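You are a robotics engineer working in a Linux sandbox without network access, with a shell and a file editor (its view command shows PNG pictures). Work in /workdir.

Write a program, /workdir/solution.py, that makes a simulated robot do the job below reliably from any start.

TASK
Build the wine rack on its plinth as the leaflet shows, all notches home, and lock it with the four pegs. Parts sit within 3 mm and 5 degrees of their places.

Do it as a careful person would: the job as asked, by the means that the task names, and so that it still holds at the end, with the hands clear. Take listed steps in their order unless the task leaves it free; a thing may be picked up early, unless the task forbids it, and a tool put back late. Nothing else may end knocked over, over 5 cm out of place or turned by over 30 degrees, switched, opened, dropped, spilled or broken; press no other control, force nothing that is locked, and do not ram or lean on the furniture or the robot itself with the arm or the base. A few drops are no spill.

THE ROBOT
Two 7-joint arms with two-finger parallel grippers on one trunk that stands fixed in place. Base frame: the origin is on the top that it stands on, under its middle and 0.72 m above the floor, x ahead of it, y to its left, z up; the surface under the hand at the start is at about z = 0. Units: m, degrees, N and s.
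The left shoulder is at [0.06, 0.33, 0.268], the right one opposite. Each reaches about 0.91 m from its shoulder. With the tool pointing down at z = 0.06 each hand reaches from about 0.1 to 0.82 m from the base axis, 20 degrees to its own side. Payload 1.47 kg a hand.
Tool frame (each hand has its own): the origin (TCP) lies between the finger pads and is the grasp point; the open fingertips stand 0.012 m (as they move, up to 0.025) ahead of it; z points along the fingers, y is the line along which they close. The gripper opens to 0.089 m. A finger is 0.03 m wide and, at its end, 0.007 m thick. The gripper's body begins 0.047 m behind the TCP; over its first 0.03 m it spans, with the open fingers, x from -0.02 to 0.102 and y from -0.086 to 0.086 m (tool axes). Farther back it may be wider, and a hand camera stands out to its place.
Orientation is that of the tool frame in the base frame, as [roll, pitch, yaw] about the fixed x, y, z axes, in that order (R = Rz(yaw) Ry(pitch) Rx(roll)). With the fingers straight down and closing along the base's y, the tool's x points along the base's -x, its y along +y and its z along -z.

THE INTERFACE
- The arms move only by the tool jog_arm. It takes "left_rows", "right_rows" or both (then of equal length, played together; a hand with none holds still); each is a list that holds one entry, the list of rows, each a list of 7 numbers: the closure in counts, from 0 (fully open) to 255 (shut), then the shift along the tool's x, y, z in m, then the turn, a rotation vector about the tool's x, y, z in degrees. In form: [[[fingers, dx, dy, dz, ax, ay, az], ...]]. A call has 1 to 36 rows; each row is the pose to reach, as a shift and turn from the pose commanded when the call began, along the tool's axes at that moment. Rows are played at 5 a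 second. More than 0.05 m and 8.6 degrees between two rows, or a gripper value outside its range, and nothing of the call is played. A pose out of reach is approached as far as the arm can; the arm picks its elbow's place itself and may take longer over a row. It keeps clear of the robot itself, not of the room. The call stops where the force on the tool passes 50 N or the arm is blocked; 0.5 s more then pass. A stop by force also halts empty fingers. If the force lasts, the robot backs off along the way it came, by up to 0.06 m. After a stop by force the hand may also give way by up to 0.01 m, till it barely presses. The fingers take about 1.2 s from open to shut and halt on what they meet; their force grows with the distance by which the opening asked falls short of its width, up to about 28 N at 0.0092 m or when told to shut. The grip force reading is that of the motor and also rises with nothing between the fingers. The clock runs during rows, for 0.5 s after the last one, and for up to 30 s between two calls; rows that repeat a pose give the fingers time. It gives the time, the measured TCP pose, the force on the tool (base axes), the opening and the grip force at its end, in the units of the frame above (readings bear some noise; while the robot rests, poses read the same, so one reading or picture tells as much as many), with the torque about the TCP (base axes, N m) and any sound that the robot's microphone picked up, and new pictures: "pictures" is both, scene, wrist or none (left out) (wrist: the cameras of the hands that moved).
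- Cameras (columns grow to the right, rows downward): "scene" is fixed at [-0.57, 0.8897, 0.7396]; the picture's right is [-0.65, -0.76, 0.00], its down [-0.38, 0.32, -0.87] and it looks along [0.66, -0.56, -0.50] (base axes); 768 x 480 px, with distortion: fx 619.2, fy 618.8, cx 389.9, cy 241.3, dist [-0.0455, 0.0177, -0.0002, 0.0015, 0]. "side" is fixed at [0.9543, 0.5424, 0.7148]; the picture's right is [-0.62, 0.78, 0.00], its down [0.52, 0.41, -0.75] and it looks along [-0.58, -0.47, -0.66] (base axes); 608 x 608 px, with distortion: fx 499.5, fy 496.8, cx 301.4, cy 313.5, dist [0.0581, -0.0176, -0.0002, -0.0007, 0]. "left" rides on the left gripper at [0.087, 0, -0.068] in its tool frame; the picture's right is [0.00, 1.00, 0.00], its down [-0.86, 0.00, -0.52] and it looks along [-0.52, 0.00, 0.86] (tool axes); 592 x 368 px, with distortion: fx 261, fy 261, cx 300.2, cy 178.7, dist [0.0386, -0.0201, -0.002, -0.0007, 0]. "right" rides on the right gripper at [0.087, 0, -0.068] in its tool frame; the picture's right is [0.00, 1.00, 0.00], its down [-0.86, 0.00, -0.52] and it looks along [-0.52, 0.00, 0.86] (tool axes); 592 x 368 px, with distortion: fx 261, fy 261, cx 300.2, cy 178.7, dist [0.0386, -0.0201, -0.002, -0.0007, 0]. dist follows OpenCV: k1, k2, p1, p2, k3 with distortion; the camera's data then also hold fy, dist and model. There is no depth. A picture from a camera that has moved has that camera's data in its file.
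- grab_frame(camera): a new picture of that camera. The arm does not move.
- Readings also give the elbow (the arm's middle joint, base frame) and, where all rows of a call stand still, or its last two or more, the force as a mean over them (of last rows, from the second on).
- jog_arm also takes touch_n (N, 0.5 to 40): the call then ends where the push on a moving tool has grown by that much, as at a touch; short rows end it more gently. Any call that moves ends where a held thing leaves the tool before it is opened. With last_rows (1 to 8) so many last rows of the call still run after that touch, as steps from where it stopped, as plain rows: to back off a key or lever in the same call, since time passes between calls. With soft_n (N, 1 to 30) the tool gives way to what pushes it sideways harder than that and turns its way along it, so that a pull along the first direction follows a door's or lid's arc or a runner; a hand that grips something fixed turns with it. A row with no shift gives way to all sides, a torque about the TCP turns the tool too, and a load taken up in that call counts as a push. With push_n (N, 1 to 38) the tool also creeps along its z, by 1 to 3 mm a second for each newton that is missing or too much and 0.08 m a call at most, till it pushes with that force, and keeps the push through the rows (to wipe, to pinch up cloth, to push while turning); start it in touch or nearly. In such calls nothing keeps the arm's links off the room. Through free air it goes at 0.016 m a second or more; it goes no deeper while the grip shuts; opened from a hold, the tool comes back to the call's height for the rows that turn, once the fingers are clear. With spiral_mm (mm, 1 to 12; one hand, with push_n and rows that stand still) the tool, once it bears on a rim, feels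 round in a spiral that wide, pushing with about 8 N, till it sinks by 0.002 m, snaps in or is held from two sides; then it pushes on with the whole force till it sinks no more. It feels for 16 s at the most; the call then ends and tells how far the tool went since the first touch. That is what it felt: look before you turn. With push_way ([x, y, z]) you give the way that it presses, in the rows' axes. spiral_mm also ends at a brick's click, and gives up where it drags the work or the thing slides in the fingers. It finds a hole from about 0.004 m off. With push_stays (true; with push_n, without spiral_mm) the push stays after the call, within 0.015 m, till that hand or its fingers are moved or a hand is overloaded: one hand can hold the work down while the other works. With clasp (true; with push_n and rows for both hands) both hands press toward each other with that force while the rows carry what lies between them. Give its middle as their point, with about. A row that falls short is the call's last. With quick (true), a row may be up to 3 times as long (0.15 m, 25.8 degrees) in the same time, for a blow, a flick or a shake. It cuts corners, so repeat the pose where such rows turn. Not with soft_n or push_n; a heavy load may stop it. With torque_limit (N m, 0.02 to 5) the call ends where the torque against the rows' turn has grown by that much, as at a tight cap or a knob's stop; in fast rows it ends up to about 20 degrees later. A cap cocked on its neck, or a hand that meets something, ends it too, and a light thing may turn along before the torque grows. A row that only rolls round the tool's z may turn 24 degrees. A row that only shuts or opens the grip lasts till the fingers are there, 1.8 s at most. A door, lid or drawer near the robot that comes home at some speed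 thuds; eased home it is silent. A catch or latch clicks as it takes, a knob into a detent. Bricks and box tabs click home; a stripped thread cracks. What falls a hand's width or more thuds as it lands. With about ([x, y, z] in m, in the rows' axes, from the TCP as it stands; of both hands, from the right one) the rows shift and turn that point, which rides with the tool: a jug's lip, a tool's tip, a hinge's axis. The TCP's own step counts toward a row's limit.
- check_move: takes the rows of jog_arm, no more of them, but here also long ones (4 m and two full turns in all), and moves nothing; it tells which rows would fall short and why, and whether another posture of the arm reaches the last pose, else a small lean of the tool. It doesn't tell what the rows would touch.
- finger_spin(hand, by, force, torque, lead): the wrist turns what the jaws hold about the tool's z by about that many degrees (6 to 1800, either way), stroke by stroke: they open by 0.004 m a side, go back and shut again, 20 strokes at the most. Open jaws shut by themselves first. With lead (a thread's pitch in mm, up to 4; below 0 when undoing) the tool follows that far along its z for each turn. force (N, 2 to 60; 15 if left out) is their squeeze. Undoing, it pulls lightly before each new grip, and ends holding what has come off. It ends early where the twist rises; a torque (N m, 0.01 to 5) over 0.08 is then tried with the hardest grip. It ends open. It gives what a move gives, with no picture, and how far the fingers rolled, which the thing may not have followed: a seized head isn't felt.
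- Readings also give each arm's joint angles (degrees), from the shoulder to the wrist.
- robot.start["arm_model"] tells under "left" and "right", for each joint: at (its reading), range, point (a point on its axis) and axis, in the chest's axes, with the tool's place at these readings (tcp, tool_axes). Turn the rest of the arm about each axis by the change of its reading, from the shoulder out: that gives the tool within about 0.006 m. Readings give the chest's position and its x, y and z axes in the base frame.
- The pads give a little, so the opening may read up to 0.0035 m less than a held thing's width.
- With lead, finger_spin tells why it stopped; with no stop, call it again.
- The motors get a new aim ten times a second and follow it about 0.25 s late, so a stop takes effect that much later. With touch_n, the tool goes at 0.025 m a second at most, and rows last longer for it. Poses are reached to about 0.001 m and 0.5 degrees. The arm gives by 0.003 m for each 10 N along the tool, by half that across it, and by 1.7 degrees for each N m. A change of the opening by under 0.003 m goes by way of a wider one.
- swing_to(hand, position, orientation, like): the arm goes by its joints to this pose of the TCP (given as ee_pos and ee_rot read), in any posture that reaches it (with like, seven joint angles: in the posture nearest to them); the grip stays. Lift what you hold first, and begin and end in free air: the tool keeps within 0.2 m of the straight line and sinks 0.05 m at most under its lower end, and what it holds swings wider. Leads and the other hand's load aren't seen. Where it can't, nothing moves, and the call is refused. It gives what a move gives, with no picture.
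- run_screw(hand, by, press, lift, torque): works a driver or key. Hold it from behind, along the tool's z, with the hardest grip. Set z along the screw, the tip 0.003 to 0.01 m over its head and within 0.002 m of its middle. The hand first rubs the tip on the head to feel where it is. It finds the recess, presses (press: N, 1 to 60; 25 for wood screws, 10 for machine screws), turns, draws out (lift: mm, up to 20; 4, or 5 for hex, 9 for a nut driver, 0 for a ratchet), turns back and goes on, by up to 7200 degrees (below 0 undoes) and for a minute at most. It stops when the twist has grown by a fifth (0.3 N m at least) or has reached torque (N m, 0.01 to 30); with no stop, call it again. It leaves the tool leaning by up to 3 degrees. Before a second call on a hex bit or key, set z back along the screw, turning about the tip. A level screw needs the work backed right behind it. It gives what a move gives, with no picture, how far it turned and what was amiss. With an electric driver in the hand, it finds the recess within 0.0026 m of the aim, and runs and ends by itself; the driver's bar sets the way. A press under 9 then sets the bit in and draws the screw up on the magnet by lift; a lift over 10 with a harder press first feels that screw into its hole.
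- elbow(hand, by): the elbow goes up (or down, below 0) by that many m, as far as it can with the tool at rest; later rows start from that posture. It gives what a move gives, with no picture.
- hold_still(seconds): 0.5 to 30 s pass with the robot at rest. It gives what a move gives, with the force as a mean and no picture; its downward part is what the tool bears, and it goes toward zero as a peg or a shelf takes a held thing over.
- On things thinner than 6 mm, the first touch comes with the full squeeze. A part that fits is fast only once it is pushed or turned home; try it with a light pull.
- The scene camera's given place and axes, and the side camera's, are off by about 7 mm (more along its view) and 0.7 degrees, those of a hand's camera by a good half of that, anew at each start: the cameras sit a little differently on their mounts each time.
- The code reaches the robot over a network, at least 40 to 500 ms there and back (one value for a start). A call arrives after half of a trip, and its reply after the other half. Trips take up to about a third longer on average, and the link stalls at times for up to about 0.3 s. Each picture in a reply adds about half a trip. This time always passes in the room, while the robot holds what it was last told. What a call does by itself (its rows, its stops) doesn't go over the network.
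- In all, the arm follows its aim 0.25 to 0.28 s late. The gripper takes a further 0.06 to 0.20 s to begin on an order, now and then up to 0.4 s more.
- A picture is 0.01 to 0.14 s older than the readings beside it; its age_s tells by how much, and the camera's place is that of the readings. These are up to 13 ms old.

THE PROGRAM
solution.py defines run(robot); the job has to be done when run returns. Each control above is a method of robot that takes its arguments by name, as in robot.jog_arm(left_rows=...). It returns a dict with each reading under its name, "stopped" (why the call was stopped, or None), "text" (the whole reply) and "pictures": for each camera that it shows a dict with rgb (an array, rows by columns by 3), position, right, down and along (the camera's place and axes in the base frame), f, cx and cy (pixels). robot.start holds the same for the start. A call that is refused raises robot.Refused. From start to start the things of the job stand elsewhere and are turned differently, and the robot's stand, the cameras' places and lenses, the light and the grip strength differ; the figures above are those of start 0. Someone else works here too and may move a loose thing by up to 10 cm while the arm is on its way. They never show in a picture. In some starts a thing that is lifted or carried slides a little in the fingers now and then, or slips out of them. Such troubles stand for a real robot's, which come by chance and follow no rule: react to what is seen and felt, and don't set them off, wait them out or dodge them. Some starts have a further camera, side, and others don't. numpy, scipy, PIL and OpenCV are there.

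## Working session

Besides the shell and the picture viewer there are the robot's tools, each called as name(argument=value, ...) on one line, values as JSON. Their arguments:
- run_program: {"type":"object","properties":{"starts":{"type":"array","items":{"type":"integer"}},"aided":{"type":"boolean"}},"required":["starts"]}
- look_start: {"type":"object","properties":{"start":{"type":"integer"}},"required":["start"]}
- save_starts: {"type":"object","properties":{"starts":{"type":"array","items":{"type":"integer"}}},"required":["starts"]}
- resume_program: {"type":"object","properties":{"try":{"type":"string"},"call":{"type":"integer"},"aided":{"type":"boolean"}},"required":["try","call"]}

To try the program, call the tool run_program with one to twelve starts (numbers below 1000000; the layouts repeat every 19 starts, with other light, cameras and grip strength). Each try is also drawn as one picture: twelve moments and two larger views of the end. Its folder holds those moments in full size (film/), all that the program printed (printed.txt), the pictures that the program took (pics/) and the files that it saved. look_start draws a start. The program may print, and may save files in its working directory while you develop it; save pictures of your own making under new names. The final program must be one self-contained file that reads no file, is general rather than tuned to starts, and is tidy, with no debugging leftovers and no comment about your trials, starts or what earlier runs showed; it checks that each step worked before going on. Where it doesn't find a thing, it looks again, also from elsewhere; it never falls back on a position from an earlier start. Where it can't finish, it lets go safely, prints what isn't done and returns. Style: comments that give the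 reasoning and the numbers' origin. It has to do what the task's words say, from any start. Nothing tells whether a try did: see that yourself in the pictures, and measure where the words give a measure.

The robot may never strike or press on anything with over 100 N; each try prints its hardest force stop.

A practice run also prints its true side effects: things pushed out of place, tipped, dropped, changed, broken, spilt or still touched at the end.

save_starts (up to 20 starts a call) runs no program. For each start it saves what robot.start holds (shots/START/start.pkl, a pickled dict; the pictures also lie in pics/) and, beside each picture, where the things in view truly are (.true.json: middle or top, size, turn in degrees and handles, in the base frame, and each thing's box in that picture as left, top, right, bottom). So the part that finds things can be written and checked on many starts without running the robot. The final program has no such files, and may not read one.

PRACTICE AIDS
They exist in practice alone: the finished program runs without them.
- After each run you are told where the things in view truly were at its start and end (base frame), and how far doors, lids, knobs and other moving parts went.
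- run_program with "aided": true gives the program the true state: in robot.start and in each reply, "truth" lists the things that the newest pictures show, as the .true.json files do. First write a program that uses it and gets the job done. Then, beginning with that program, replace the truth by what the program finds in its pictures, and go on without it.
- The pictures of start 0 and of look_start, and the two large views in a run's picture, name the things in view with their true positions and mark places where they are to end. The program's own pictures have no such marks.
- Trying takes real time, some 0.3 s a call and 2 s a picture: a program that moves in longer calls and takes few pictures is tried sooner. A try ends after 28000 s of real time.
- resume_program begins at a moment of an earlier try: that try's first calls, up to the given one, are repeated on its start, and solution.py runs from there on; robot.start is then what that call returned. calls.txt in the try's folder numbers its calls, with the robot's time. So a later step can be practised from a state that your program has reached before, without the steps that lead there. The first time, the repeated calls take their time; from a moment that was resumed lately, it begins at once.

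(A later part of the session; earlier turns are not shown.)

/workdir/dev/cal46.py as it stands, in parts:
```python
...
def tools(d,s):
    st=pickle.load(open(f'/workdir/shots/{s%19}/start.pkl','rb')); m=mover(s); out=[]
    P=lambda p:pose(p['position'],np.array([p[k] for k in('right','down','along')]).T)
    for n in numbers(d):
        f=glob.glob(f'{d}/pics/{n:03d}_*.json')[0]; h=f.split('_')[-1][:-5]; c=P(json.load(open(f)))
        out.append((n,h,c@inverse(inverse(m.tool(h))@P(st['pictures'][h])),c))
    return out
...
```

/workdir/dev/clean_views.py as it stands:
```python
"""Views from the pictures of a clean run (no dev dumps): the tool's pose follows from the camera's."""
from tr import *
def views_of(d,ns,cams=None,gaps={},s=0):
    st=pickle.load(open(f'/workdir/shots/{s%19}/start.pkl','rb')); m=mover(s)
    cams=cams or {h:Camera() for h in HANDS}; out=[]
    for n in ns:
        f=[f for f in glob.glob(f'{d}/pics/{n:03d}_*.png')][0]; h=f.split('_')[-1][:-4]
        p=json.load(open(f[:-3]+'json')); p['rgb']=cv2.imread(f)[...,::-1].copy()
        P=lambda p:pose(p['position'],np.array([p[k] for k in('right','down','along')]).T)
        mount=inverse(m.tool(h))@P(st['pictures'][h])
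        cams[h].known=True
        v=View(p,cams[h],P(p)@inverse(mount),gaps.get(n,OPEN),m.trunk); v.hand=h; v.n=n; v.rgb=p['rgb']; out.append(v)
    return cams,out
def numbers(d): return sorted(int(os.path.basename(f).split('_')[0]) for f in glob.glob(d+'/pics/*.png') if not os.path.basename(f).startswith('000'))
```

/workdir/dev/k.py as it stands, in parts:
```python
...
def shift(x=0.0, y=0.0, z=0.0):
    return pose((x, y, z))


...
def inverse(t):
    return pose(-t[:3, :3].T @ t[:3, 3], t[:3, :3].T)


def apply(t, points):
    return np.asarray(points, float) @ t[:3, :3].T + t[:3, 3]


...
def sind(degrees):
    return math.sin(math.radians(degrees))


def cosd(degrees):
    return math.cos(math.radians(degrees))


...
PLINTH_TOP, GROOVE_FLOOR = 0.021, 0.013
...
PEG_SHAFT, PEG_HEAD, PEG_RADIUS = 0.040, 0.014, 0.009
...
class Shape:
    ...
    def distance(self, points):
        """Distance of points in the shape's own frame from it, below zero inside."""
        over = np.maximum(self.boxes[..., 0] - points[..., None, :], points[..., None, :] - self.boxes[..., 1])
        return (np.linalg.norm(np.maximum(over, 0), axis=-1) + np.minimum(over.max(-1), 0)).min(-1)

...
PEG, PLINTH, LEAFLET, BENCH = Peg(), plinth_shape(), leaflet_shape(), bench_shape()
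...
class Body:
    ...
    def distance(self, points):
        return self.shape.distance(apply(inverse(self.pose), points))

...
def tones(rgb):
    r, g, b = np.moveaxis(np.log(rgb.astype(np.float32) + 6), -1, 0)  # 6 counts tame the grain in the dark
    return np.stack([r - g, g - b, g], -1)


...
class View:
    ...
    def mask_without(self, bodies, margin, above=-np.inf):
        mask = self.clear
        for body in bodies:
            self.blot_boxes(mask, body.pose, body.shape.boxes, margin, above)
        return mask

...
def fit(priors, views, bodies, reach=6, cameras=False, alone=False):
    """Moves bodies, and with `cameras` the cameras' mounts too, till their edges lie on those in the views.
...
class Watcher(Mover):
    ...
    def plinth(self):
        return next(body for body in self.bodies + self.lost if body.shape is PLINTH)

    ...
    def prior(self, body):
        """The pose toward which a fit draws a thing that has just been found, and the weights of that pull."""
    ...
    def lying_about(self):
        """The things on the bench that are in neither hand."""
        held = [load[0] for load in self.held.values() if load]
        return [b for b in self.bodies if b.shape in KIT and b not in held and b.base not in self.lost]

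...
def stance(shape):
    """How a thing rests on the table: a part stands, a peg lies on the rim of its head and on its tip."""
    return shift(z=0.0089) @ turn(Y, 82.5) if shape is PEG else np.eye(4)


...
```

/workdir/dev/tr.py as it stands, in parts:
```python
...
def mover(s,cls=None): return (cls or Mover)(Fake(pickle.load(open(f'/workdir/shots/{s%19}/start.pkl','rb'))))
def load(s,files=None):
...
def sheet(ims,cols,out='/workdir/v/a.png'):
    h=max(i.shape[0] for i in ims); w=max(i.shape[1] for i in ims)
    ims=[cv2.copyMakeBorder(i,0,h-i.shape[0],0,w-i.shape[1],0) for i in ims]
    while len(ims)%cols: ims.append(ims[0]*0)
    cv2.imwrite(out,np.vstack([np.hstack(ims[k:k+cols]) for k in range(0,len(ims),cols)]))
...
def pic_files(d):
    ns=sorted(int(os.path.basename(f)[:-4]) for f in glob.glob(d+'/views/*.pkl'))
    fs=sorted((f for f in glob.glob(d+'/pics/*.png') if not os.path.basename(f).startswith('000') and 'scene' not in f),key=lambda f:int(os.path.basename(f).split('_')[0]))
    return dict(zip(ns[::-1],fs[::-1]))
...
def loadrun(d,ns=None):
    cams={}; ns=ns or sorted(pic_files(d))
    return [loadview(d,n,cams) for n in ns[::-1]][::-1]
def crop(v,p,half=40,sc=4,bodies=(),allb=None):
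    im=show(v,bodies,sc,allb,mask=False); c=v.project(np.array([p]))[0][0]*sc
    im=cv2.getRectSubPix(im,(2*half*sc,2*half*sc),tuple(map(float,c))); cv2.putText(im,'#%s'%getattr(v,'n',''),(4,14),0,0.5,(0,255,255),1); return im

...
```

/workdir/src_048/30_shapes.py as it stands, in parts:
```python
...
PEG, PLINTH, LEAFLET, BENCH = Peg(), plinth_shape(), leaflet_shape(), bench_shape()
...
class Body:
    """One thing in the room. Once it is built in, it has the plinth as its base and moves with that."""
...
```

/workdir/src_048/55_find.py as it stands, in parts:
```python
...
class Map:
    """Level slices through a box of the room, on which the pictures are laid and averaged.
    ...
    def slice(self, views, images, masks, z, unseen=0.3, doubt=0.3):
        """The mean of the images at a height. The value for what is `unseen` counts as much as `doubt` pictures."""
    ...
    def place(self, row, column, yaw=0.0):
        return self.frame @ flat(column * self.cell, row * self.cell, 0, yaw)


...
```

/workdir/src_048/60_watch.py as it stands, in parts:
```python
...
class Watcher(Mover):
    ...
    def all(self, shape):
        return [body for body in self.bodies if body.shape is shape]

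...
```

View /workdir/v/a.png

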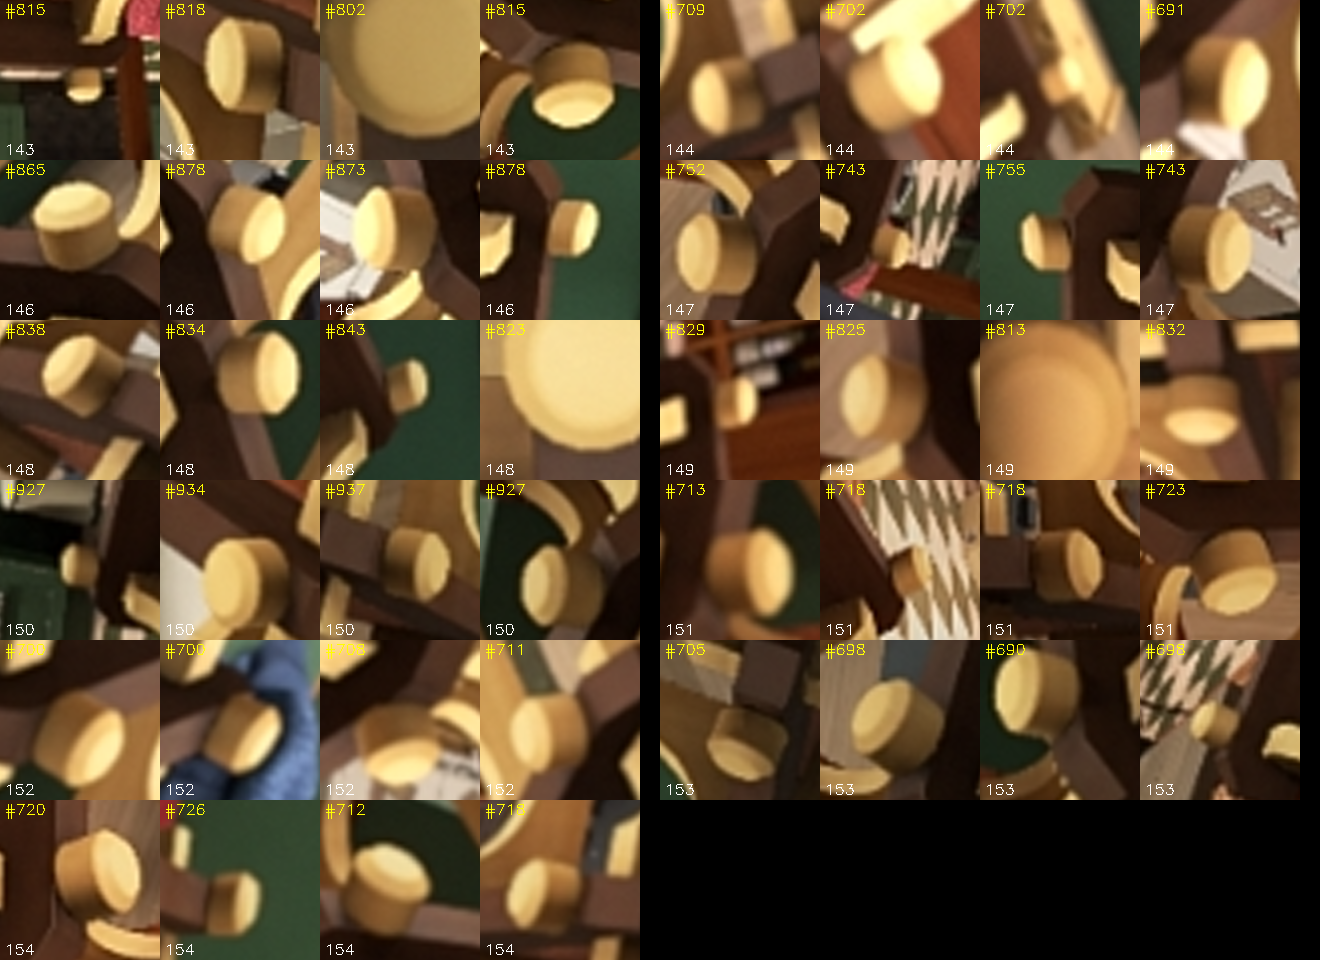

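View /workdir/runs/049_start145/film.png

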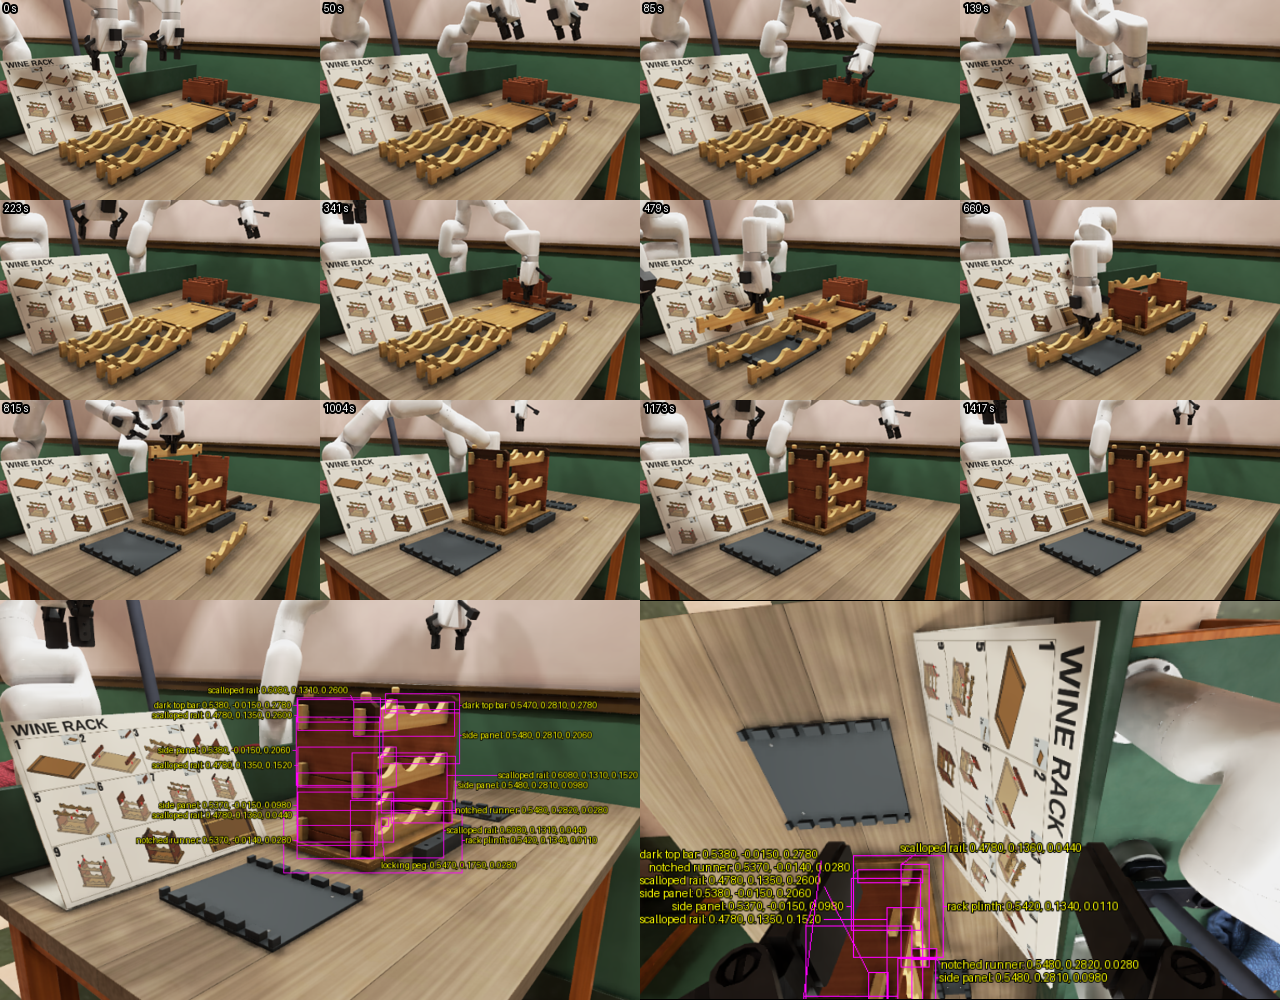

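```bash
cd /workdir; sed -n 1,30p src/55_find.py; sed -n '/^def peg_candidates/,$p' src/55_find.py; sed -n '/^class View/,/^def fit/p' src/50_sight.py; sed -n '/^def fit/,$p' src/50_sight.py
```

```text
# ---------------------------------------------------------------- finding things from scratch

class Map:
    """Level slices through a box of the room, on which the pictures are laid and averaged.

    What really lies at a slice's height falls on the same place in all pictures; all else is smeared."""

    def __init__(self, frame, half, cell):
        self.cell, self.shape = cell, tuple(8 * math.ceil(h / cell / 4) for h in half[::-1])
        self.frame = frame @ shift(*((1 - np.array(self.shape[::-1])) * cell / 2))
        rows, columns = np.indices(np.array(self.shape) // 8 + 2) * 8 - 4.5
        self.coarse = np.stack([columns * cell, rows * cell, 0 * rows], -1)

    def slice(self, views, images, masks, z, unseen=0.3, doubt=0.3):
        """The mean of the images at a height. The value for what is `unseen` counts as much as `doubt` pictures."""
        total, count = np.full(self.shape, doubt * unseen, np.float32), np.full(self.shape, doubt, np.float32)
        for view, image, mask in zip(views, images, masks):
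            pixels = view.project(self.coarse + z * Z, self.frame)[0].astype(np.float32)
            pixels = np.ascontiguousarray(cv2.resize(pixels, None, fx=8, fy=8)[8:-8, 8:-8])
            seen = cv2.remap(mask, pixels, None, cv2.INTER_NEAREST)
            total += seen * cv2.remap(image, pixels, None, cv2.INTER_LINEAR)
            count += seen
        return total / count

    def place(self, row, column, yaw=0.0):
        return self.frame @ flat(column * self.cell, row * self.cell, 0, yaw)


def peg_candidates(views, bench, known):
    """The likeliest poses of pegs, best first, with their scores.

    They may lie, lean or stand on either end, so a head is sought first, as a yellow ball, and then the shaft's way."""
    area = Map(bench, BENCH_HALF + 0.02, 0.0025)
    images, heights = [v.colour("yellow") for v in views], np.arange(0.009, 0.056, 0.007)
    # A yellow thing, or the leaflet's drawing of one, misleads from any height; others hide only what is lower.
    alike = [b for b in known if b.shape.colour == "yellow" or b.shape is LEAFLET]
    masks = [v.mask_without(alike, 0.002) & [v.mask_without(known, 0, z + 0.002) for z in heights] for v in views]
    radius = np.hypot(*np.mgrid[-7:8, -7:8]) * area.cell
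    disc, ring = radius < 0.0075, (radius > 0.0125) & (radius < 0.0175)
    kernel = (disc / disc.sum() - ring / ring.sum()).astype(np.float32)
    heads = np.array([cv2.filter2D(area.slice(views, images, level, z, 0.1), -1, kernel)
                      for z, level in zip(heights, zip(*masks))])
    score = heads.max(0)
    peaks = np.argwhere((score > 0.25) & (score == cv2.dilate(score, np.ones((9, 9)))))
    ways = np.array([(math.cos(a) * math.cos(b), math.sin(a) * math.cos(b), math.sin(b))
                     for b in np.radians(np.arange(-88, 89, 8)) for a in np.arange(0, 6.28, 0.12 / math.cos(b))])
    out = []
    for row, column in sorted(peaks, key=lambda at: -score[tuple(at)])[:16]:
        head = apply(area.place(row, column), heights[heads[:, row, column].argmax()] * Z)
        if any(body.distance(head[None])[0] < 0.002 for body in known):
            continue
        shafts = head + ways[:, None] * np.linspace(0.014, 0.042, 8)[:, None]
        total, count, level = 0.0, 0.6, abs(shafts[..., 2:] - heights).argmin(-1)
        for view, image, mask in zip(views, images, masks):
            pixels, (middle, depth) = view.project(shafts)[0], view.project(head[None])
            columns, rows = np.moveaxis(pixels + 0.5, -1, 0).astype(int)
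            seen = mask.take(np.ravel_multi_index((level, rows, columns), mask.shape, "clip"))
            seen = seen * (np.linalg.norm(pixels - middle, axis=-1) > 0.011 * view.focal[0] / depth)
            total, count = total + seen * sample(image, pixels), count + seen
        merit = (total / count).mean(1) - 20 * np.maximum(-0.002 - shafts[:, -1, 2], 0)  # no tip under the table
        for body in known:
            if body.distance(head[None])[0] < 0.045:
                inside = body.distance(shafts).min(1) < -0.003
                standing = (ways[:, 2] < -0.99) * (body.shape is BLOCK)  # in a hole of the block, with its shaft unseen
                merit = np.where(inside, 0.6 * standing, merit)
        way = ways[merit.argmax()]
        across = unit(np.cross(Z, way))
        where = pose(head + 0.0065 * way, np.c_[across, np.cross(-way, across), -way])
        out.append((where, min(merit.max(), score[row, column])))
    return sorted(out, key=lambda item: -item[1])
class View:
    """A picture from a hand's camera, with how far it sees past the robot's own parts (`free`, in steps of DEPTH)."""

    DEPTH = 0.004

    def __init__(self, picture, camera, tool, gap, balls):
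        self.camera = camera
        self.given = pose(picture["position"], np.array([picture[k] for k in ("right", "down", "along")]).T)
        camera.given.append(inverse(tool) @ self.given)
        self.tool = self.given @ inverse(camera.mount)
        self.focal = np.array([picture["f"], picture.get("fy", picture["f"])])
        self.centre, self.dist = np.array([picture["cx"], picture["cy"]]), picture.get("dist", [0] * 5)
        self.smooth = cv2.GaussianBlur(picture["rgb"].astype(np.uint16) * 256, (0, 0), 0.7)
        self._cells = None
        self.free = np.full(self.smooth.shape[:2], 255, np.uint8)
        pixels, depth = self.project(balls[:, :3])
        for i in np.argsort(balls[:, 3] - depth):
            if depth[i] > balls[i, 3] and pixels[i, 0] > -1e4:  # toward the picture's edge a ball shows as an ellipse
                stretch = np.linalg.norm(balls[i, :3] - self.eye) / depth[i]
                radius = (balls[i, 3] + 0.004) * self.focal[0] / depth[i] * stretch ** 0.7
                front = np.clip((depth[i] - balls[i, 3] - 0.01) / self.DEPTH, 0, 254)
                cv2.circle(self.free, tuple(int(v) for v in pixels[i]), int(radius), int(front), -1)
        self.blot_boxes(self.free, self.tool, finger_boxes(gap), 0.0015 if camera.known else 0.006)
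        self.free[:2] = self.free[-2:] = self.free[:, :2] = self.free[:, -2:] = 0

    @property
    def clear(self):
        return self.free // 255

    def shows(self, pixels, depth):
        """Whether the robot leaves the sight free at some pixels, up to a depth."""
        column, row = np.moveaxis(pixels + 0.5, -1, 0).astype(np.int32)
        free = self.free.take(np.ravel_multi_index((row, column), self.free.shape, "clip"))
        return free > np.clip(depth / self.DEPTH, 0, 254)

    @property
    def pose(self):
        return self.given @ self.camera.error

    @property
    def eye(self):
        return self.pose[:3, 3]

    def project(self, points, where=None):
        """Pixels and depths of points (in the frame of `where`, if given); behind the camera, far off the picture."""
        local = apply(inverse(self.pose) if where is None else inverse(self.pose) @ where, points)
        depth = local[..., 2]
        x, y = local[..., 0] / np.maximum(depth, 1e-3), local[..., 1] / np.maximum(depth, 1e-3)
        k1, k2, p1, p2, k3 = self.dist
        r2 = np.minimum(x * x + y * y, 2.2)  # the lens model holds no farther than the picture's corners
        bend = 1 + r2 * (k1 + r2 * (k2 + r2 * k3))
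        pixels = np.stack([x * bend + 2 * p1 * x * y + p2 * (r2 + 2 * x * x),
                           y * bend + p1 * (r2 + 2 * y * y) + 2 * p2 * x * y], -1) * self.focal + self.centre
        pixels[depth < 0.01] = -1e5
        return pixels, depth

    def blot_boxes(self, mask, where, boxes, margin, above=-np.inf):
        """Clears the mask where boxes show, or only what of them is above a height."""
        corners = apply(where, box_corners(boxes + (-margin, margin)))
        pixels, depth = self.project(np.maximum(corners[corners[..., 2].max(1) > above], (-np.inf, -np.inf, above)))
        for corners, front in zip(pixels, depth > 0.01):
            if front.sum() > 2:
                hull = cv2.convexHull(np.clip(corners[front], -5000, 5000).round().astype(np.int32))
                cv2.fillConvexPoly(mask, hull, 0)

    def mask_without(self, bodies, margin, above=-np.inf):
        mask = self.clear
        for body in bodies:
            self.blot_boxes(mask, body.pose, body.shape.boxes, margin, above)
        return mask

    def colour(self, name, pixels=None):
        """How likely the given pixels, or all, are to show a material."""
        if self._cells is None:
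            cells = np.round((tones(self.smooth / 256) - self.camera.table - TONE_LOW) / TONE_STEP).astype(np.int32)
            self._cells = np.ravel_multi_index(np.moveaxis(cells, -1, 0), TONE_COUNT, mode="clip").astype(np.int32)
        likely = colour_tables(tuple(self.camera.table))[name]
        if pixels is None:
            return likely.take(self._cells)
        column, row = np.moveaxis(pixels + 0.5, -1, 0).astype(np.int32)
        return likely.take(self._cells.take(row * self._cells.shape[1] + column, mode="clip"))

    def lit(self, name):
        """The same, weighted toward the bright top faces, which alone lie at one height in all pictures."""
        top = {"yellow": 0.35, "red": -0.3, "brown": -0.7}.get(name)
        if top is None:
            return self.colour(name)
        green = self.smooth[..., 1].astype(np.float32) / 256 + 6
        return self.colour(name) * np.minimum(green / math.exp(self.camera.table[2] + top), 1.1)


# ---------------------------------------------------------------- fitting shapes to the edges in pictures

def meets(eye, points, boxes):
    """At what share of the way from an eye to each point (n, 3) each box (m, 3, 2) is met, as (m, n); 1 if it isn't.

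    Eye and points may also be given once for each box."""
    enter, leave = 0.0, 1.0
    for axis in range(3):
        start = np.reshape(eye[..., axis], (-1, 1))
        scale = 1 / (points[..., axis] - start + 1e-12)
        a, b = (boxes[:, axis, :1] - start) * scale, (boxes[:, axis, 1:] - start) * scale
        enter, leave = np.maximum(enter, np.minimum(a, b)), np.minimum(leave, np.maximum(a, b))
    return np.where(enter < leave, enter, 1)


def expected(view, bodies, colour):
    """What a view would show of some bodies: how high the surface is at each pixel, and whether it has a colour."""
    size = view.free.shape[::-1]
    pixels = np.indices(np.array(size[::-1]) // 2).reshape(2, -1).T[:, None, ::-1] * 2 + 0.5  # half size will do
    lens = np.vstack([np.c_[np.diag(view.focal), view.centre], Z])
    rays = cv2.undistortPoints(pixels, lens, np.array(view.dist, float))[:, 0]
    ends = apply(view.pose, 2 * np.c_[rays, np.ones(len(rays))])
    share, coloured = np.ones(len(ends)), np.zeros(len(ends))
    for body in bodies:
        line = apply(inverse(body.pose), np.vstack([view.eye, ends]))
        near = np.flatnonzero(meets(line[0], line[1:], body.shape.bounds[None])[0] < share)
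        met = meets(line[0], line[1:][near], body.shape.boxes).min(0)
        coloured[near[met < share[near]]] = body.shape.colour == colour
        share[near] = np.minimum(share[near], met)
    height = view.eye[2] + share * (ends[:, 2] - view.eye[2])
    return [cv2.resize(image.reshape(size[1] // 2, -1).astype(np.float32), size) for image in (height, coloured)]


def in_sight(view, body, points, bodies):
    """Which points on a body the view shows: inside its mask and behind nothing."""
    seen = view.shows(*view.project(points, body.pose))
    if seen.any():
        blockers = [body] + [b for b in bodies if b is not body]
        poses = np.array([b.pose for b in blockers])
        ends = apply(body.pose, points[seen])
        line = np.vstack([view.eye, ends + 0.002 * unit(view.eye - ends)])  # stops short of the body's own skin
        local = (line - poses[:, None, :3, 3]) @ poses[:, :3, :3]
        near = meets(local[:, 0], local[:, 1:], np.array([b.shape.bounds for b in blockers])) < 1
        hidden = np.zeros(len(ends), bool)
        for i in np.flatnonzero(near.any(1)):
            boxes = blockers[i].shape.boxes + np.array([0.0004, -0.0004]) * (i == 0)
            hidden[near[i]] |= meets(local[i, 0], local[i, 1:][near[i]], boxes).min(0) < 1
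        seen[seen] = ~hidden
    return seen


class Outline:
    """The edges of one body that one view should show, and what the picture shows across them."""

    def __init__(self, view, body, bodies, leader=None):
        self.view, self.body, self.leader = view, body, leader or body
        eye = apply(inverse(body.pose), view.eye)
        marks = body.shape.marks_from(eye)
        facing = (unit(eye - marks[:, :3])[:, None] * marks[:, 6:].reshape(-1, 2, 3)).sum(2)
        keep = ~((facing > 0) & (facing < 0.12)).any(1)  # the two edges of a face seen that flat blur into one
        keep[keep] = in_sight(view, body, marks[keep, :3], bodies)
        self.marks, facing = marks[keep], facing[keep]
        self.crease = (facing > 0).all(1)
        normals = self.marks[:, 6:].reshape(-1, 2, 3)
        rise = normals @ body.pose[2, :3]
        # The face that counts is the one in sight, or of two the upper one, which is the brighter.
        first = np.where(self.crease, rise[:, 0] >= rise[:, 1], facing[:, 0] > 0)[:, None]
        face, rest = np.where(first, normals[:, 0], normals[:, 1]), np.where(first, normals[:, 1], normals[:, 0])
        self.off_face = unit(rest - face * (rest * face).sum(1, keepdims=True))
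        self.shaded = self.crease & (abs(rise[:, 0] - rise[:, 1]) > 0.6)

    def measure(self, reach):
        """Looks `reach` pixels to both sides of each mark and keeps the three best edges there."""
        view, where, points = self.view, self.body.pose, self.marks[:, :3]
        triples = np.array([points, points + 1e-4 * self.marks[:, 3:6], points + 1e-4 * self.off_face])
        (pixels, ahead, outside), depth = view.project(triples, where)
        normal = unit((ahead - pixels)[:, ::-1] * (1, -1))
        normal *= np.where(((outside - pixels) * normal).sum(1) < 0, -1, 1)[:, None]
        steps = np.arange(-2 * reach - 4, 2 * reach + 5) / 2
        across = pixels[:, None] + steps[:, None] * normal[:, None]
        rgb = sample(view.smooth, across).astype(np.float32)
        slope = (rgb[:, 4:-2] - rgb[:, 2:-4]) / (rgb[..., 1].mean(1)[:, None, None] + 20 * 256) @ OPPOSED
        strength = np.sqrt(np.einsum("nsc,nsc->ns", slope, slope))
        left, middle, right = strength[:, :-2], strength[:, 1:-1], strength[:, 2:]
        offsets = steps[4:-4] + 0.25 * np.clip((right - left) / np.maximum(2 * middle - left - right, 1e-6), -1, 1)
        own, clear = view.colour(self.body.shape.colour, across), view.shows(across, depth[0, :, None])
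        inner, outer = own[:, :-8], own[:, 8:]
        fitting = np.where(self.crease[:, None], np.minimum(inner, outer), inner * (1 - 0.5 * outer))
        weights = (middle >= left) & (middle > right) & clear[:, :-8] & clear[:, 8:]
        weights = weights * middle ** 2 / (middle ** 2 + 0.06 ** 2) * (0.15 + 0.85 * fitting)
        weights *= np.where(self.shaded[:, None] & (slope[:, 1:-1, 0] > 0), 0.2, 1)
        best = np.argsort(-weights, axis=1)[:, :3]
        self.offsets, self.weights = np.take_along_axis(offsets, best, 1), np.take_along_axis(weights, best, 1)
        # How each mark moves along its normal with a twist of the body that leads it, and with one of the camera.
        relation, points = inverse(view.pose) @ self.leader.pose, apply(inverse(self.leader.pose) @ where, points)
        local = apply(relation, points)
        pull = np.c_[normal, -(normal * local[:, :2]).sum(1) / local[:, 2]] * view.focal[0] / local[:, 2:]
        on_body = pull @ relation[:3, :3]
        self.rows = np.c_[on_body, np.cross(points, on_body), -pull, -np.cross(local, pull)]

    def wanted(self, motion, blur):
        """How far each mark should move after a motion of body and camera, and how sure that is."""
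        share = self.weights * np.exp(-0.5 * ((self.offsets - (self.rows @ motion)[:, None]) / blur) ** 2)
        total = share.sum(1)
        return (share * self.offsets).sum(1) / (total + 1e-9), total / (total + 0.15)


def play(along, across, up, roll, pitch, yaw):
    """How far a pose may be off, in mm and degrees about its own axes, as weights for a fit."""
    return np.diag(1 / np.r_[np.array([along, across, up]) / 1000, np.radians([roll, pitch, yaw])] ** 2)


def about(weights, relation):
    """Weights that were meant in another frame, for a body that has the pose `relation` in that frame."""
    r = relation[:3, :3]
    change = np.block([[r, np.cross(np.eye(3), relation[:3, 3]) @ r], [0 * r, r]])
    return change.T @ weights @ change


# The share of a body's marks that found an edge, their number, and the share among those that fix its least sure axis.
Match = collections.namedtuple("Match", "share count weakest")


def fit(priors, views, bodies, reach=6, cameras=False, alone=False):
def fit(priors, views, bodies, reach=6, cameras=False, alone=False):
    """Moves bodies, and with `cameras` the cameras' mounts too, till their edges lie on those in the views.

    `priors` gives each body a pose that it is drawn to and the weights of that pull. Marks take all edges within
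    reach into account at first and then ever fewer. The edges of what is built on a body count as its own, unless
    it is fitted `alone`. Returns a Match for each body."""
    free = list(priors) + list({view.camera: None for view in views})
    pulls = list(priors.values()) + [(np.eye(4), play(4, 4, 4, 0.4, 0.4, 0.4))] * (len(free) - len(priors))
    size = 6 * len(free) if cameras else 6 * len(priors)
    members = [(b, b) for b in priors] + [(b, b.base) for b in bodies if b.base in priors and not alone]
    weights, outlines = block_diag(*[w for _, w in pulls]), []
    for stage, near in enumerate((reach, max(3, reach // 2), 3)):
        if stage < 2:
            outlines = [o for o in (Outline(v, b, bodies, leader) for b, leader in members for v in views)
                        if len(o.marks) > 3]
        slots = [np.r_[np.arange(6) + 6 * free.index(o.leader), np.arange(6) + 6 * free.index(o.view.camera)]
                 for o in outlines]
        for outline in outlines:
            outline.measure(near)
        now = [thing.pose if thing in priors else thing.error for thing in free]
        off = np.concatenate([untwist(inverse(t) @ home) for t, (home, _) in zip(now, pulls)])
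        motion = np.zeros(6 * len(free))
        for blur in np.geomspace(0.6 * near if stage < 2 else 1.0, 0.8 if stage < 2 else 0.6, 7 if stage < 2 else 3):
            normal, target = weights.copy(), weights @ off
            for outline, slot in zip(outlines, slots):
                wanted, sure = outline.wanted(motion[slot], blur)
                weighted = outline.rows.T * sure / (1 + blur ** 2)
                normal[np.ix_(slot, slot)] += weighted @ outline.rows
                target[slot] += weighted @ wanted
            motion[:size] = np.linalg.solve(normal[:size, :size], target[:size])
        for thing, step in zip(free, motion.reshape(-1, 6)):
            if thing in priors:
                thing.pose = thing.pose @ twist(step)
            else:
                thing.error = thing.error @ twist(step)
    found = {body: [np.zeros((0, 4))] for body in priors}
    for outline, slot in zip(outlines, slots):
        found[outline.leader].append(np.c_[outline.wanted(motion[slot], 0.7)[1], unit(outline.rows[:, :3]) ** 2])
    found = {body: np.vstack(marks) for body, marks in found.items()}
    return {body: Match(m[:, 0].sum() / max(len(m), 1), len(m),
                        ((m[:, 0] @ m[:, 1:] + 0.5) / (m[:, 1:].sum(0) + 1)).min())
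            for body, m in found.items()}
```

```bash
cd /workdir/dev; python3 cal46.py 049 145; python3 - <<'E'
from cal46 import *
for n,h,t,c in tools('/workdir/runs/049_start145',145)[:90]: print(n,h[0],np.round(t[:3,3],2),end=' | ')
E
```

```text
24 145 ['(-2.1 2.1 -4.3 | -0.24 0.25 -0.48)', '(0.4 2.6 -2.7 | -0.08 -0.37 -0.16)'] (542.1 134.3 -0.3 | 0.05 -0.04 -92.06) (0.2 0.6 -0.3 | 0.04 -0.08 0.05) 0.68 0.71
3 l [0.45 0.13 0.42] | 6 r [ 0.42 -0.19  0.42] | 9 l [0.45 0.13 0.42] | 11 l [0.45 0.13 0.42] | 14 l [0.45 0.13 0.42] | 16 l [0.45 0.13 0.42] | 18 r [ 0.42 -0.19  0.42] | 21 r [ 0.42 -0.19  0.42] | 23 r [ 0.42 -0.19  0.42] | 26 r [ 0.42 -0.19  0.42] | 30 r [ 0.73 -0.36  0.35] | 33 r [ 0.41 -0.26  0.35] | 39 r [ 0.39 -0.06  0.35] | 42 r [ 0.64 -0.02  0.35] | 45 l [0.73 0.24 0.34] | 49 l [0.42 0.34 0.35] | 53 l [0.39 0.53 0.34] | 56 l [0.66 0.62 0.34] | 62 l [0.53 0.2  0.14] | 69 l [0.56 0.31 0.14] | 72 l [0.55 0.2  0.14] | 79 r [ 0.56 -0.03  0.14] | 85 r [0.51 0.07 0.14] | 87 r [ 0.58 -0.02  0.14] | 92 l [0.75 0.28 0.1 ] | 94 l [0.75 0.28 0.08] | 108 l [0.37 0.15 0.09] | 115 l [0.71 0.19 0.13] | 118 l [0.71 0.18 0.11] | 133 l [0.43 0.09 0.32] | 136 l [0.33 0.11 0.25] | 142 l [ 0.43 -0.08  0.26] | 144 l [0.6  0.09 0.27] | 148 l [0.43 0.25 0.22] | 150 r [ 0.68 -0.19  0.35] | 156 r [ 0.45 -0.25  0.34] | 159 l [0.28 0.05 0.35] | 162 l [0.65 0.12 0.35] | 166 l [0.7  0.31 0.35] | 168 l [0.37 0.31 0.35] | 171 l [0.28 0.67 0.35] | 174 l [0.6  0.67 0.35] | 179 r [ 0.84 -0.37  0.27] | 183 r [ 0.81 -0.46  0.21] | 188 r [ 0.84 -0.25  0.21] | 190 r [ 0.75 -0.36  0.35] | 194 r [ 0.44 -0.44  0.35] | 197 r [ 0.37 -0.07  0.35] | 199 r [ 0.68 -0.08  0.34] | 201 l [0.74 0.2  0.35] | 205 l [0.46 0.26 0.35] | 210 l [0.36 0.55 0.34] | 213 l [0.72 0.45 0.35] | 217 r [ 0.72 -0.34  0.35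] | 220 r [ 0.39 -0.24  0.35] | 224 l [ 0.38 -0.04  0.35] | 226 l [ 0.64 -0.02  0.35] | 229 l [0.72 0.36 0.35] | 235 l [0.47 0.28 0.35] | 237 l [0.38 0.56 0.35] | 240 l [0.64 0.65 0.35] | 245 l [0.68 0.47 0.12] | 247 l [0.68 0.47 0.09] | 257 r [0.6  0.13 0.12] | 258 l [0.55 0.28 0.08] | 270 l [0.55 0.28 0.11] | 271 r [0.6  0.13 0.12] | 274 l [0.54 0.62 0.11] | 276 l [0.54 0.62 0.08] | 288 r [ 0.59 -0.17  0.12] | 289 l [ 0.54 -0.01  0.08] | 296 l [ 0.54 -0.01  0.11] | 297 r [ 0.59 -0.17  0.12] | 304 r [ 0.64 -0.24  0.11] | 306 r [ 0.63 -0.24  0.08] | 321 l [0.35 0.14 0.2 ] | 322 r [0.48 0.14 0.1 ] | 330 l [0.35 0.14 0.2 ] | 331 r [0.48 0.14 0.11] | 340 l [ 0.47 -0.19  0.12] | 342 l [ 0.47 -0.2   0.09] | 355 r [0.44 0.13 0.14] | 356 l [0.61 0.09 0.11] | 364 l [0.61 0.09 0.12] | 365 r [0.44 0.13 0.14] | 368 l [0.43 0.54 0.18] | 370 l [0.43 0.55 0.15] | 384 r [0.6  0.13 0.17] | 385 l [0.55 0.28 0.19] | 392 l [0.55 0.28 0.2 ] | 
```

```bash
cd /workdir/dev; cat > pl145.py <<'E'
from cal46 import *
d='/workdir/runs/049_start145'
def setup(ns):
    cams,L=pickle.load(open('/tmp/c145.pkl','rb')); B=[Body(SHAPES[n],T) for n,T in L]
    w=mover(145,Builder); w.cameras=cams; w.bodies=B; w.bench=[b for b in B if b.shape is BENCH][0]
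    w.views=views_of(d,ns,cams,s=145)[1]
    return w
if __name__=='__main__':
    w=setup([133,136,142,144,148,162,166,201])
    print([str(b) for b in w.all(PEG)])
    sheet([crop(v,(0.547,0.175,0.028),54,3) for v in w.views],4)
E
python3 pl145.py; sed -n '/^def peg_grips/,/^def by_lug/p;/^def tumbled/,/^def lever/p;/^def stance/,/^class/p;/    def plan_pick/,/    def plan_put/p' ../src/70_plan.py
```

```text
['peg at (0.354, 0.227, 0.007)', 'peg at (0.729, 0.279, 0.008)', 'peg at (0.798, 0.334, 0.008)', 'peg at (0.708, 0.166, 0.024)']
def peg_grips(peg):
    """Grips across a peg's head.

    The lowest corner of the pads goes up to 6.5 mm below the head's middle, which is 9 mm over the table, and the
    head into the middle of the pads' width at that height. For the sake of reach or room the pads may close askew,
    on the head's two rims. That is firm enough to carry the peg to a better place."""
    axis, head = peg.pose[:3, 2], apply(peg.pose, 0.006 * Z)
    lying, heading, to_peg = axis[2] < 0.6, math.degrees(math.atan2(axis[1], axis[0])), inverse(peg.pose)
    grips = []
    for yaw, roll in itertools.product(range(0, 360, 12), (0, 7, -7, 13, -13) if lying else (0, 12, -12, 24, -24)):
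        frame = flat(*head, heading + yaw) @ turn(X, roll) @ DOWN
        skew = abs(math.degrees(math.asin(frame[:3, 1] @ axis)))
        if skew > (50 if lying else 6):
            continue
        for pitch, gap in itertools.product((0, 12, 24, 36, 48, -12, -24), (0.034, 0.027)):
            deepest = min(0.0065, 0.007 - lying * (gap / 2 + 0.007) * abs(sind(roll)))
            for depth in (deepest, deepest - 0.0025):
                if depth > 0.002:
                    inward = min(depth / math.tan(2 * math.radians(max(abs(pitch), 1))), PAD)
                    side = np.sign(pitch)
                    corner = frame @ shift(-side * inward, 0, depth) @ turn(Y, pitch)
                    tool = corner @ shift(side * PAD, 0, -tip_ahead(0.018))
                    cost = (abs(pitch) / 15) ** 1.5 + abs(roll) / 7 + (skew > 6) * (9 + skew / 6) + 2 * (gap < 0.03)
                    grips.append(Grip(cost + 0.02 / depth - 3, to_peg @ tool, to_peg @ tool, gap, 2 * PEG_RADIUS))
    return grips


def odd_peg_grips(peg):
    """Grips with any bit of the pads' ends, to fetch a peg that has rolled against something: on the head's rims,
    on the shaft, or on the head's two faces, over the shaft. The pads' lowest corner stays 2 mm over the table."""
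    axis, to_peg, grips = peg.pose[:3, 2], inverse(peg.pose), []
    heading = math.degrees(math.atan2(axis[1], axis[0]))
    # Each: where along the axis, how far over it, the width there, and the least and most skew of the pads.
    holds = ((0.006, 0, 2 * PEG_RADIUS, 0, 46), (-0.02, 0, 0.007, 0, 46), (-0.033, 0, 0.007, 0, 46),
             (0.007, 0.0065, PEG_HEAD, 59, 90))
    for (along, over, width, least, most), yaw in itertools.product(holds, range(0, 360, 15)):
        frame, tip = flat(*apply(peg.pose, along * Z) + over * Z, heading + yaw) @ DOWN, tip_ahead(width)
        if least <= abs(math.degrees(math.asin(frame[:3, 1] @ axis))) <= most:
            for pitch, aside in itertools.product((0, 15, 30, 42, 54, -15, -24, -32),
                                                  (0, 0.006, -0.006, 0.013, -0.013)):
                tool = frame @ turn(Y, pitch) @ shift(aside)
                depth = min((apply(tool, [-PAD * X, PAD * X])[:, 2].min() - 0.002) / cosd(pitch),
                            0.002 if over else 0.006)
                tool = to_peg @ tool @ shift(z=depth - tip)
                if depth > 0.0008 and (along > 0 or head_beside_pads(tool) > 0.012):
                    cost = abs(pitch) / 15 + 300 * abs(aside) + 0.008 / depth
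                    grips.append(Grip(cost, tool, tool, width + 0.01, width))
    return grips


def head_beside_pads(hold):
    """How far the middle of a peg's head lies beyond the edges of the pads, for the tool's pose in the peg's frame."""
    x, _, z = apply(inverse(hold), 0.006 * Z)
    return max(abs(x) - PAD, z - tip_ahead(0.018))


def grips_for(body):
    """The usual grips for a thing as it lies or stands, the best first."""
    grips = peg_grips(body) if body.shape is PEG else board_grips(body.shape, body.pose[2, 3] > 0.0045)
    if body.shape is RUNNER or tumbled(body):
        grips = [grip for grip in grips + odd_grips(body.shape) if body.pose[2, :3] @ grip.before[:3, 2] < -0.3]
    return sorted(grips, key=lambda grip: grip.cost)


def by_lug(shape, in_hand):
def tumbled(body):
    """Whether a part does something other than stand on the table or in a holder."""
    return body.shape in LAYERS and (body.pose[2, 2] < cosd(6) or body.pose[2, 3] > 0.014)


def lever_moves(body, point):
def stance(shape):
    """How a thing rests on the table: a part stands, a peg lies on the rim of its head and on its tip."""
    return shift(z=0.0089) @ turn(Y, 82.5) if shape is PEG else np.eye(4)


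class Planner(Searcher):
    def plan_pick(self, hand, body, grip, levered=False):
        """Comes in along the fingers, levers the thing up if need be, and lifts till it is clear of its neighbours."""
        at, load = body.pose @ grip.before, (body, inverse(grip.after))
        approach = self.plan_approach(hand, at, grip.gap)
        if approach is None:
            return None
        back = apart(*self.arms[hand].forward(approach[[0, -1]]))[0]
        balls = body.shape.balls
        outline = apply(body.pose, balls[:, :3])
        others = [b for b in self.lying_about() if b is not body and b.base is None and b.shape is not LEAFLET]
        tops = [apply(b.pose, box_corners(b.shape.boxes))[..., 2].max() for b in others
                if b.distance(outline).min() < 0.05]
        height = max([0.02] + tops) + 0.035 - outline[:, 2].min()
        around = [body] + [b for b in self.all(BLOCK) if body.shape is PEG]  # a peg may stand in a hole of the block
        inward = unit((self.arms[hand].shoulder - at[:3, 3]) * (1, 1, 0))
        lever = lever_moves(body, at[:3, 3]) if levered else []
        freed = lever[-1] if levered else np.eye(4)
        for rise in (height * Z, height * Z + 0.02 * inward, height * Z - 0.02 * inward, 0.6 * height * Z,
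                     0.01 * Z - back * at[:3, 2]):
            tools = [shift(*(rise * share)) @ freed @ at for share in np.linspace(0.2, 1, 5)]
            lift = self.snug(hand, [move @ at for move in lever] + tools, grip.width, approach[0], [body])
            if lift is None:
                continue
            carried = self.gaps(apply_all([t @ load[1] for t in tools], balls[:, :3]), balls[:, 3], around)
            if carried.min() > -0.003 and self.clearance(hand, lift[-1], grip.width, load)[0] > 0.015:
                return Pick(hand, body, grip, approach[::-1], lift, lever + [shift(*rise) @ freed])
        return None

    def plan_put(self, hand, load, target, above, near=None):
```

View /workdir/v/a.png

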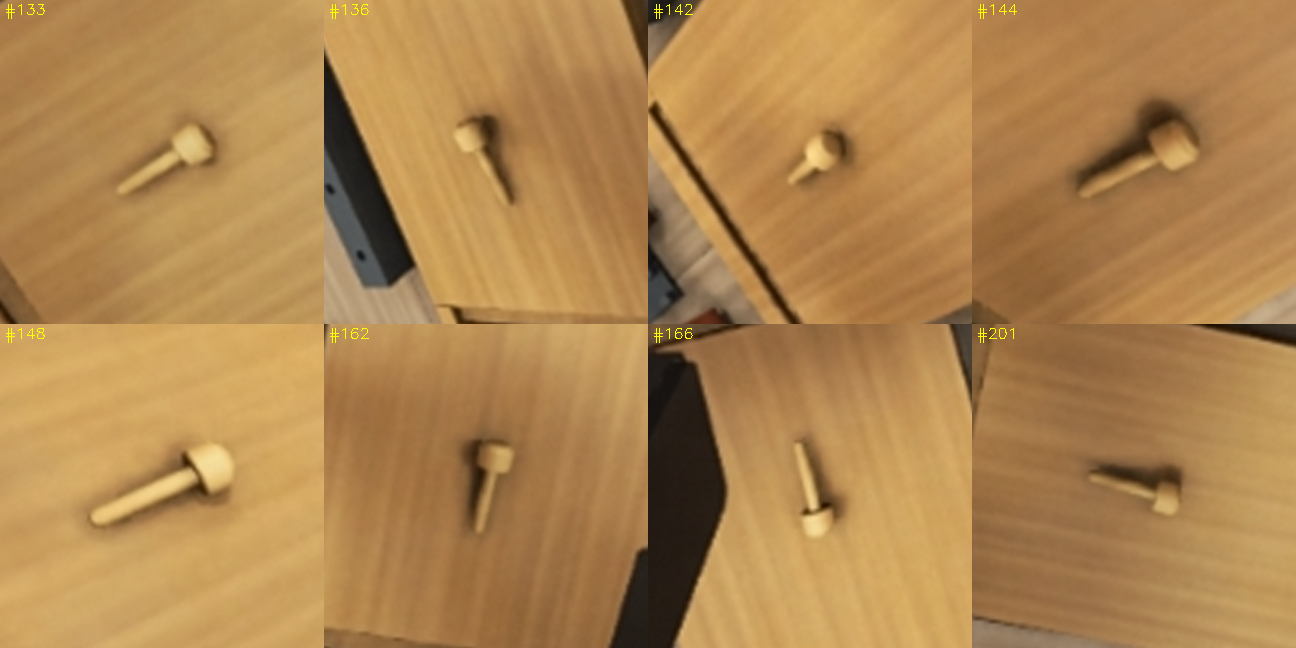

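```bash
cd /workdir; cat >> src/55_find.py <<'E'


def plinth_peg_candidates(views, plinth, known):
    """The same for a peg that lies on the plinth. It has the plinth's colour, so only its shadow sets it off: each
    stretch of its top has to be brighter than the rim beside it."""
    area, grid = Map(plinth.pose, PLINTH.high[:2] + 0.04, 0.0015), np.mgrid[-32:33, -32:33] * 0.0015
    images = [tones(v.smooth / 256)[..., 2] for v in views]
    images = [image - cv2.GaussianBlur(image, (0, 0), 12) for image in images]  # takes out exposure and soft shadows
    masks = [v.mask_without([b for b in known if b is not plinth], 0.003, PLINTH_TOP) for v in views]
    relief, scores = area.slice(views, images, masks, PLINTH_TOP + 0.007, 0), []
    for yaw in range(0, 360, 10):
        x, y = grid[1] * cosd(yaw) + grid[0] * sind(yaw), abs(grid[0] * cosd(yaw) - grid[1] * sind(yaw))
        contrasts = []
        for x0, x1, radius in ((-0.038, -0.022, 0.0033), (-0.022, -0.006, 0.0036), (0.001, 0.012, PEG_RADIUS)):
            top, rim = (x > x0) & (x < x1) & [y < 0.6 * radius, (y > radius) & (y < radius + 0.004)]
            contrasts.append(cv2.filter2D(relief, -1, top / top.sum() - rim / rim.sum()))
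        scores.append(np.min(contrasts, 0))
    score, turns = np.max(scores, 0), np.argmax(scores, 0) * 10
    peaks = np.argwhere((score > 0.01) & (score == cv2.dilate(score, np.ones((21, 21)))))
    found = [(area.place(*at, turns[tuple(at)]), score[tuple(at)]) for at in peaks]
    return [(where @ shift(z=PLINTH_TOP) @ stance(PEG), s) for where, s in found if plinth.distance(where[None, :3, 3])[0] < 0.001]
E
cat src/[0-8]*.py > dev/k.py; cd dev; cat > pl145b.py <<'E'
from pl145 import *
import time
def test(w,tag):
    known=[b for b in w.lying_about()]; t=time.time()
    c=sorted(plinth_peg_candidates(w.views,w.plinth,known),key=lambda c:-c[1])[:3]; t=time.time()-t
    out=[]
    for where,s in c:
        b=Body(PEG,where); m=fit({b:w.prior(b)},w.views,known+[w.bench],9)[b]
        out.append('%.3f %s %.2f/%d/%.2f'%(s,np.round(apply(inverse(w.plinth.pose),b.middle)*1000),*m))
    print(tag,'%.1fs'%t,' | '.join(out),flush=True)
if __name__=='__main__':
  for ns in ([133,136,142,144,148],[133],[136],[142],[162,166],[150,156,159,162,166,168,171,174],[190,194,197,199,201,205,210,213]):
    w=setup(ns); w.bodies.remove(w.all(PEG)[3]); test(w,ns)
  for d in sorted(glob.glob('/workdir/runs/047_start*')):
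    n=min(int(os.path.basename(f)[:-4]) for f in glob.glob(d+'/cp/*.pkl'))
    w=cp(os.path.basename(d),n); w.views=loadrun(d,[k for k in sorted(pic_files(d)) if k<=n][10:]); test(w,d[-3:])
E
python3 pl145b.py
```

```text
[133, 136, 142, 144, 148] 0.4s 0.254 [-41.   4.  24.] 0.56/252/0.53 | 0.171 [-79. 100.  18.] 0.40/165/0.25 | 0.171 [-42.  98.  20.] 0.41/157/0.24
[133] 0.3s 0.248 [-41.   4.  26.] 0.66/53/0.64 | 0.241 [-158.   59.   24.] 0.39/53/0.29 | 0.211 [-153.   70.   32.] 0.43/52/0.41
[136] 0.3s 0.304 [-49.  90.  25.] 0.42/44/0.30 | 0.303 [-81.  92.  24.] 0.42/45/0.33 | 0.300 [58. 93. 24.] 0.36/46/0.25
[142] 0.3s 0.335 [177. -53.  25.] 0.32/46/0.32 | 0.335 [176. -22.  25.] 0.33/46/0.31 | 0.231 [140. -76.  27.] 0.43/44/0.33
[162, 166] 0.3s 0.321 [-41.   2.  27.] 0.67/103/0.65 | 0.306 [-21.  99.  28.] 0.33/104/0.21 | 0.280 [  5. 100.  32.] 0.34/98/0.28
[150, 156, 159, 162, 166, 168, 171, 174] 0.3s 0.240 [-41.   3.  29.] 0.60/209/0.60 | 0.234 [-89.  99.  23.] 0.33/172/0.17 | 0.217 [-128.   99.   22.] 0.46/182/0.42
[190, 194, 197, 199, 201, 205, 210, 213] 0.3s 0.198 [-60.  99.  23.] 0.30/242/0.16 | 0.197 [-107.   99.   23.] 0.35/210/0.22 | 0.169 [-41.   3.  29.] 0.62/250/0.61
108 0.5s 0.202 [ -50. -102.   18.] 0.31/198/0.18 | 0.188 [ -78. -100.   21.] 0.33/186/0.18 | 0.146 [139. -41.  27.] 0.26/339/0.19
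110 0.4s 0.219 [-173.  -26.   18.] 0.28/484/0.13 | 0.217 [-174.   -4.   24.] 0.29/504/0.15 | 0.208 [156.  43.  24.] 0.43/224/0.32
114 0.4s 0.170 [ 84. -99.  23.] 0.36/308/0.14 | 0.164 [-142.  -98.   25.] 0.38/229/0.37 | 0.162 [-128.  -99.   24.] 0.27/296/0.18
117 0.4s 0.232 [171. -48.  19.] 0.31/45/0.17 | 0.215 [169. -55.  30.] 0.31/48/0.30 | 0.212 [-172.   75.   20.] 0.34/256/0.32
119 0.4s 0.177 [-11. -99.  23.] 0.33/191/0.16 | 0.173 [ 47. -99.  20.] 0.43/166/0.29 | 0.157 [-142.  -99.   23.] 0.31/288/0.17
121 0.4s 0.151 [142.  57.  30.] 0.33/364/0.26 | 0.149 [142.  37.  30.] 0.30/399/0.22 | 0.147 [142.  63.  28.] 0.29/387/0.26
122 0.4s 0.228 [ 26. -99.  23.] 0.33/315/0.16 | 0.213 [-78. -99.  23.] 0.31/289/0.17 | 0.213 [ -43. -100.   22.] 0.33/237/0.14
125 0.4s 0.270 [171. -74.  21.] 0.30/306/0.28 | 0.265 [171.  21.  21.] 0.24/363/0.20 | 0.259 [171.  -1.  22.] 0.23/370/0.16
126 0.4s 0.217 [-43. 100.  21.] 0.30/346/0.14 | 0.216 [-59.  99.  22.] 0.33/341/0.14 | 0.198 [ -3. 100.  21.] 0.33/309/0.20
127 0.6s 0.152 [ -75. -100.   21.] 0.31/207/0.18 | 0.137 [ -53. -100.   21.] 0.31/199/0.14 | 0.129 [ -72. -102.   19.] 0.29/190/0.13
129 0.4s 0.214 [-174.    1.   22.] 0.29/469/0.16 | 0.204 [-174.  -26.   23.] 0.27/495/0.15 | 0.163 [160.  78.  22.] 0.46/174/0.39
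130 0.4s 0.179 [ 43. -99.  23.] 0.31/367/0.14 | 0.163 [ 79. -99.  22.] 0.32/377/0.15 | 0.158 [ 16. -99.  24.] 0.29/363/0.14
```

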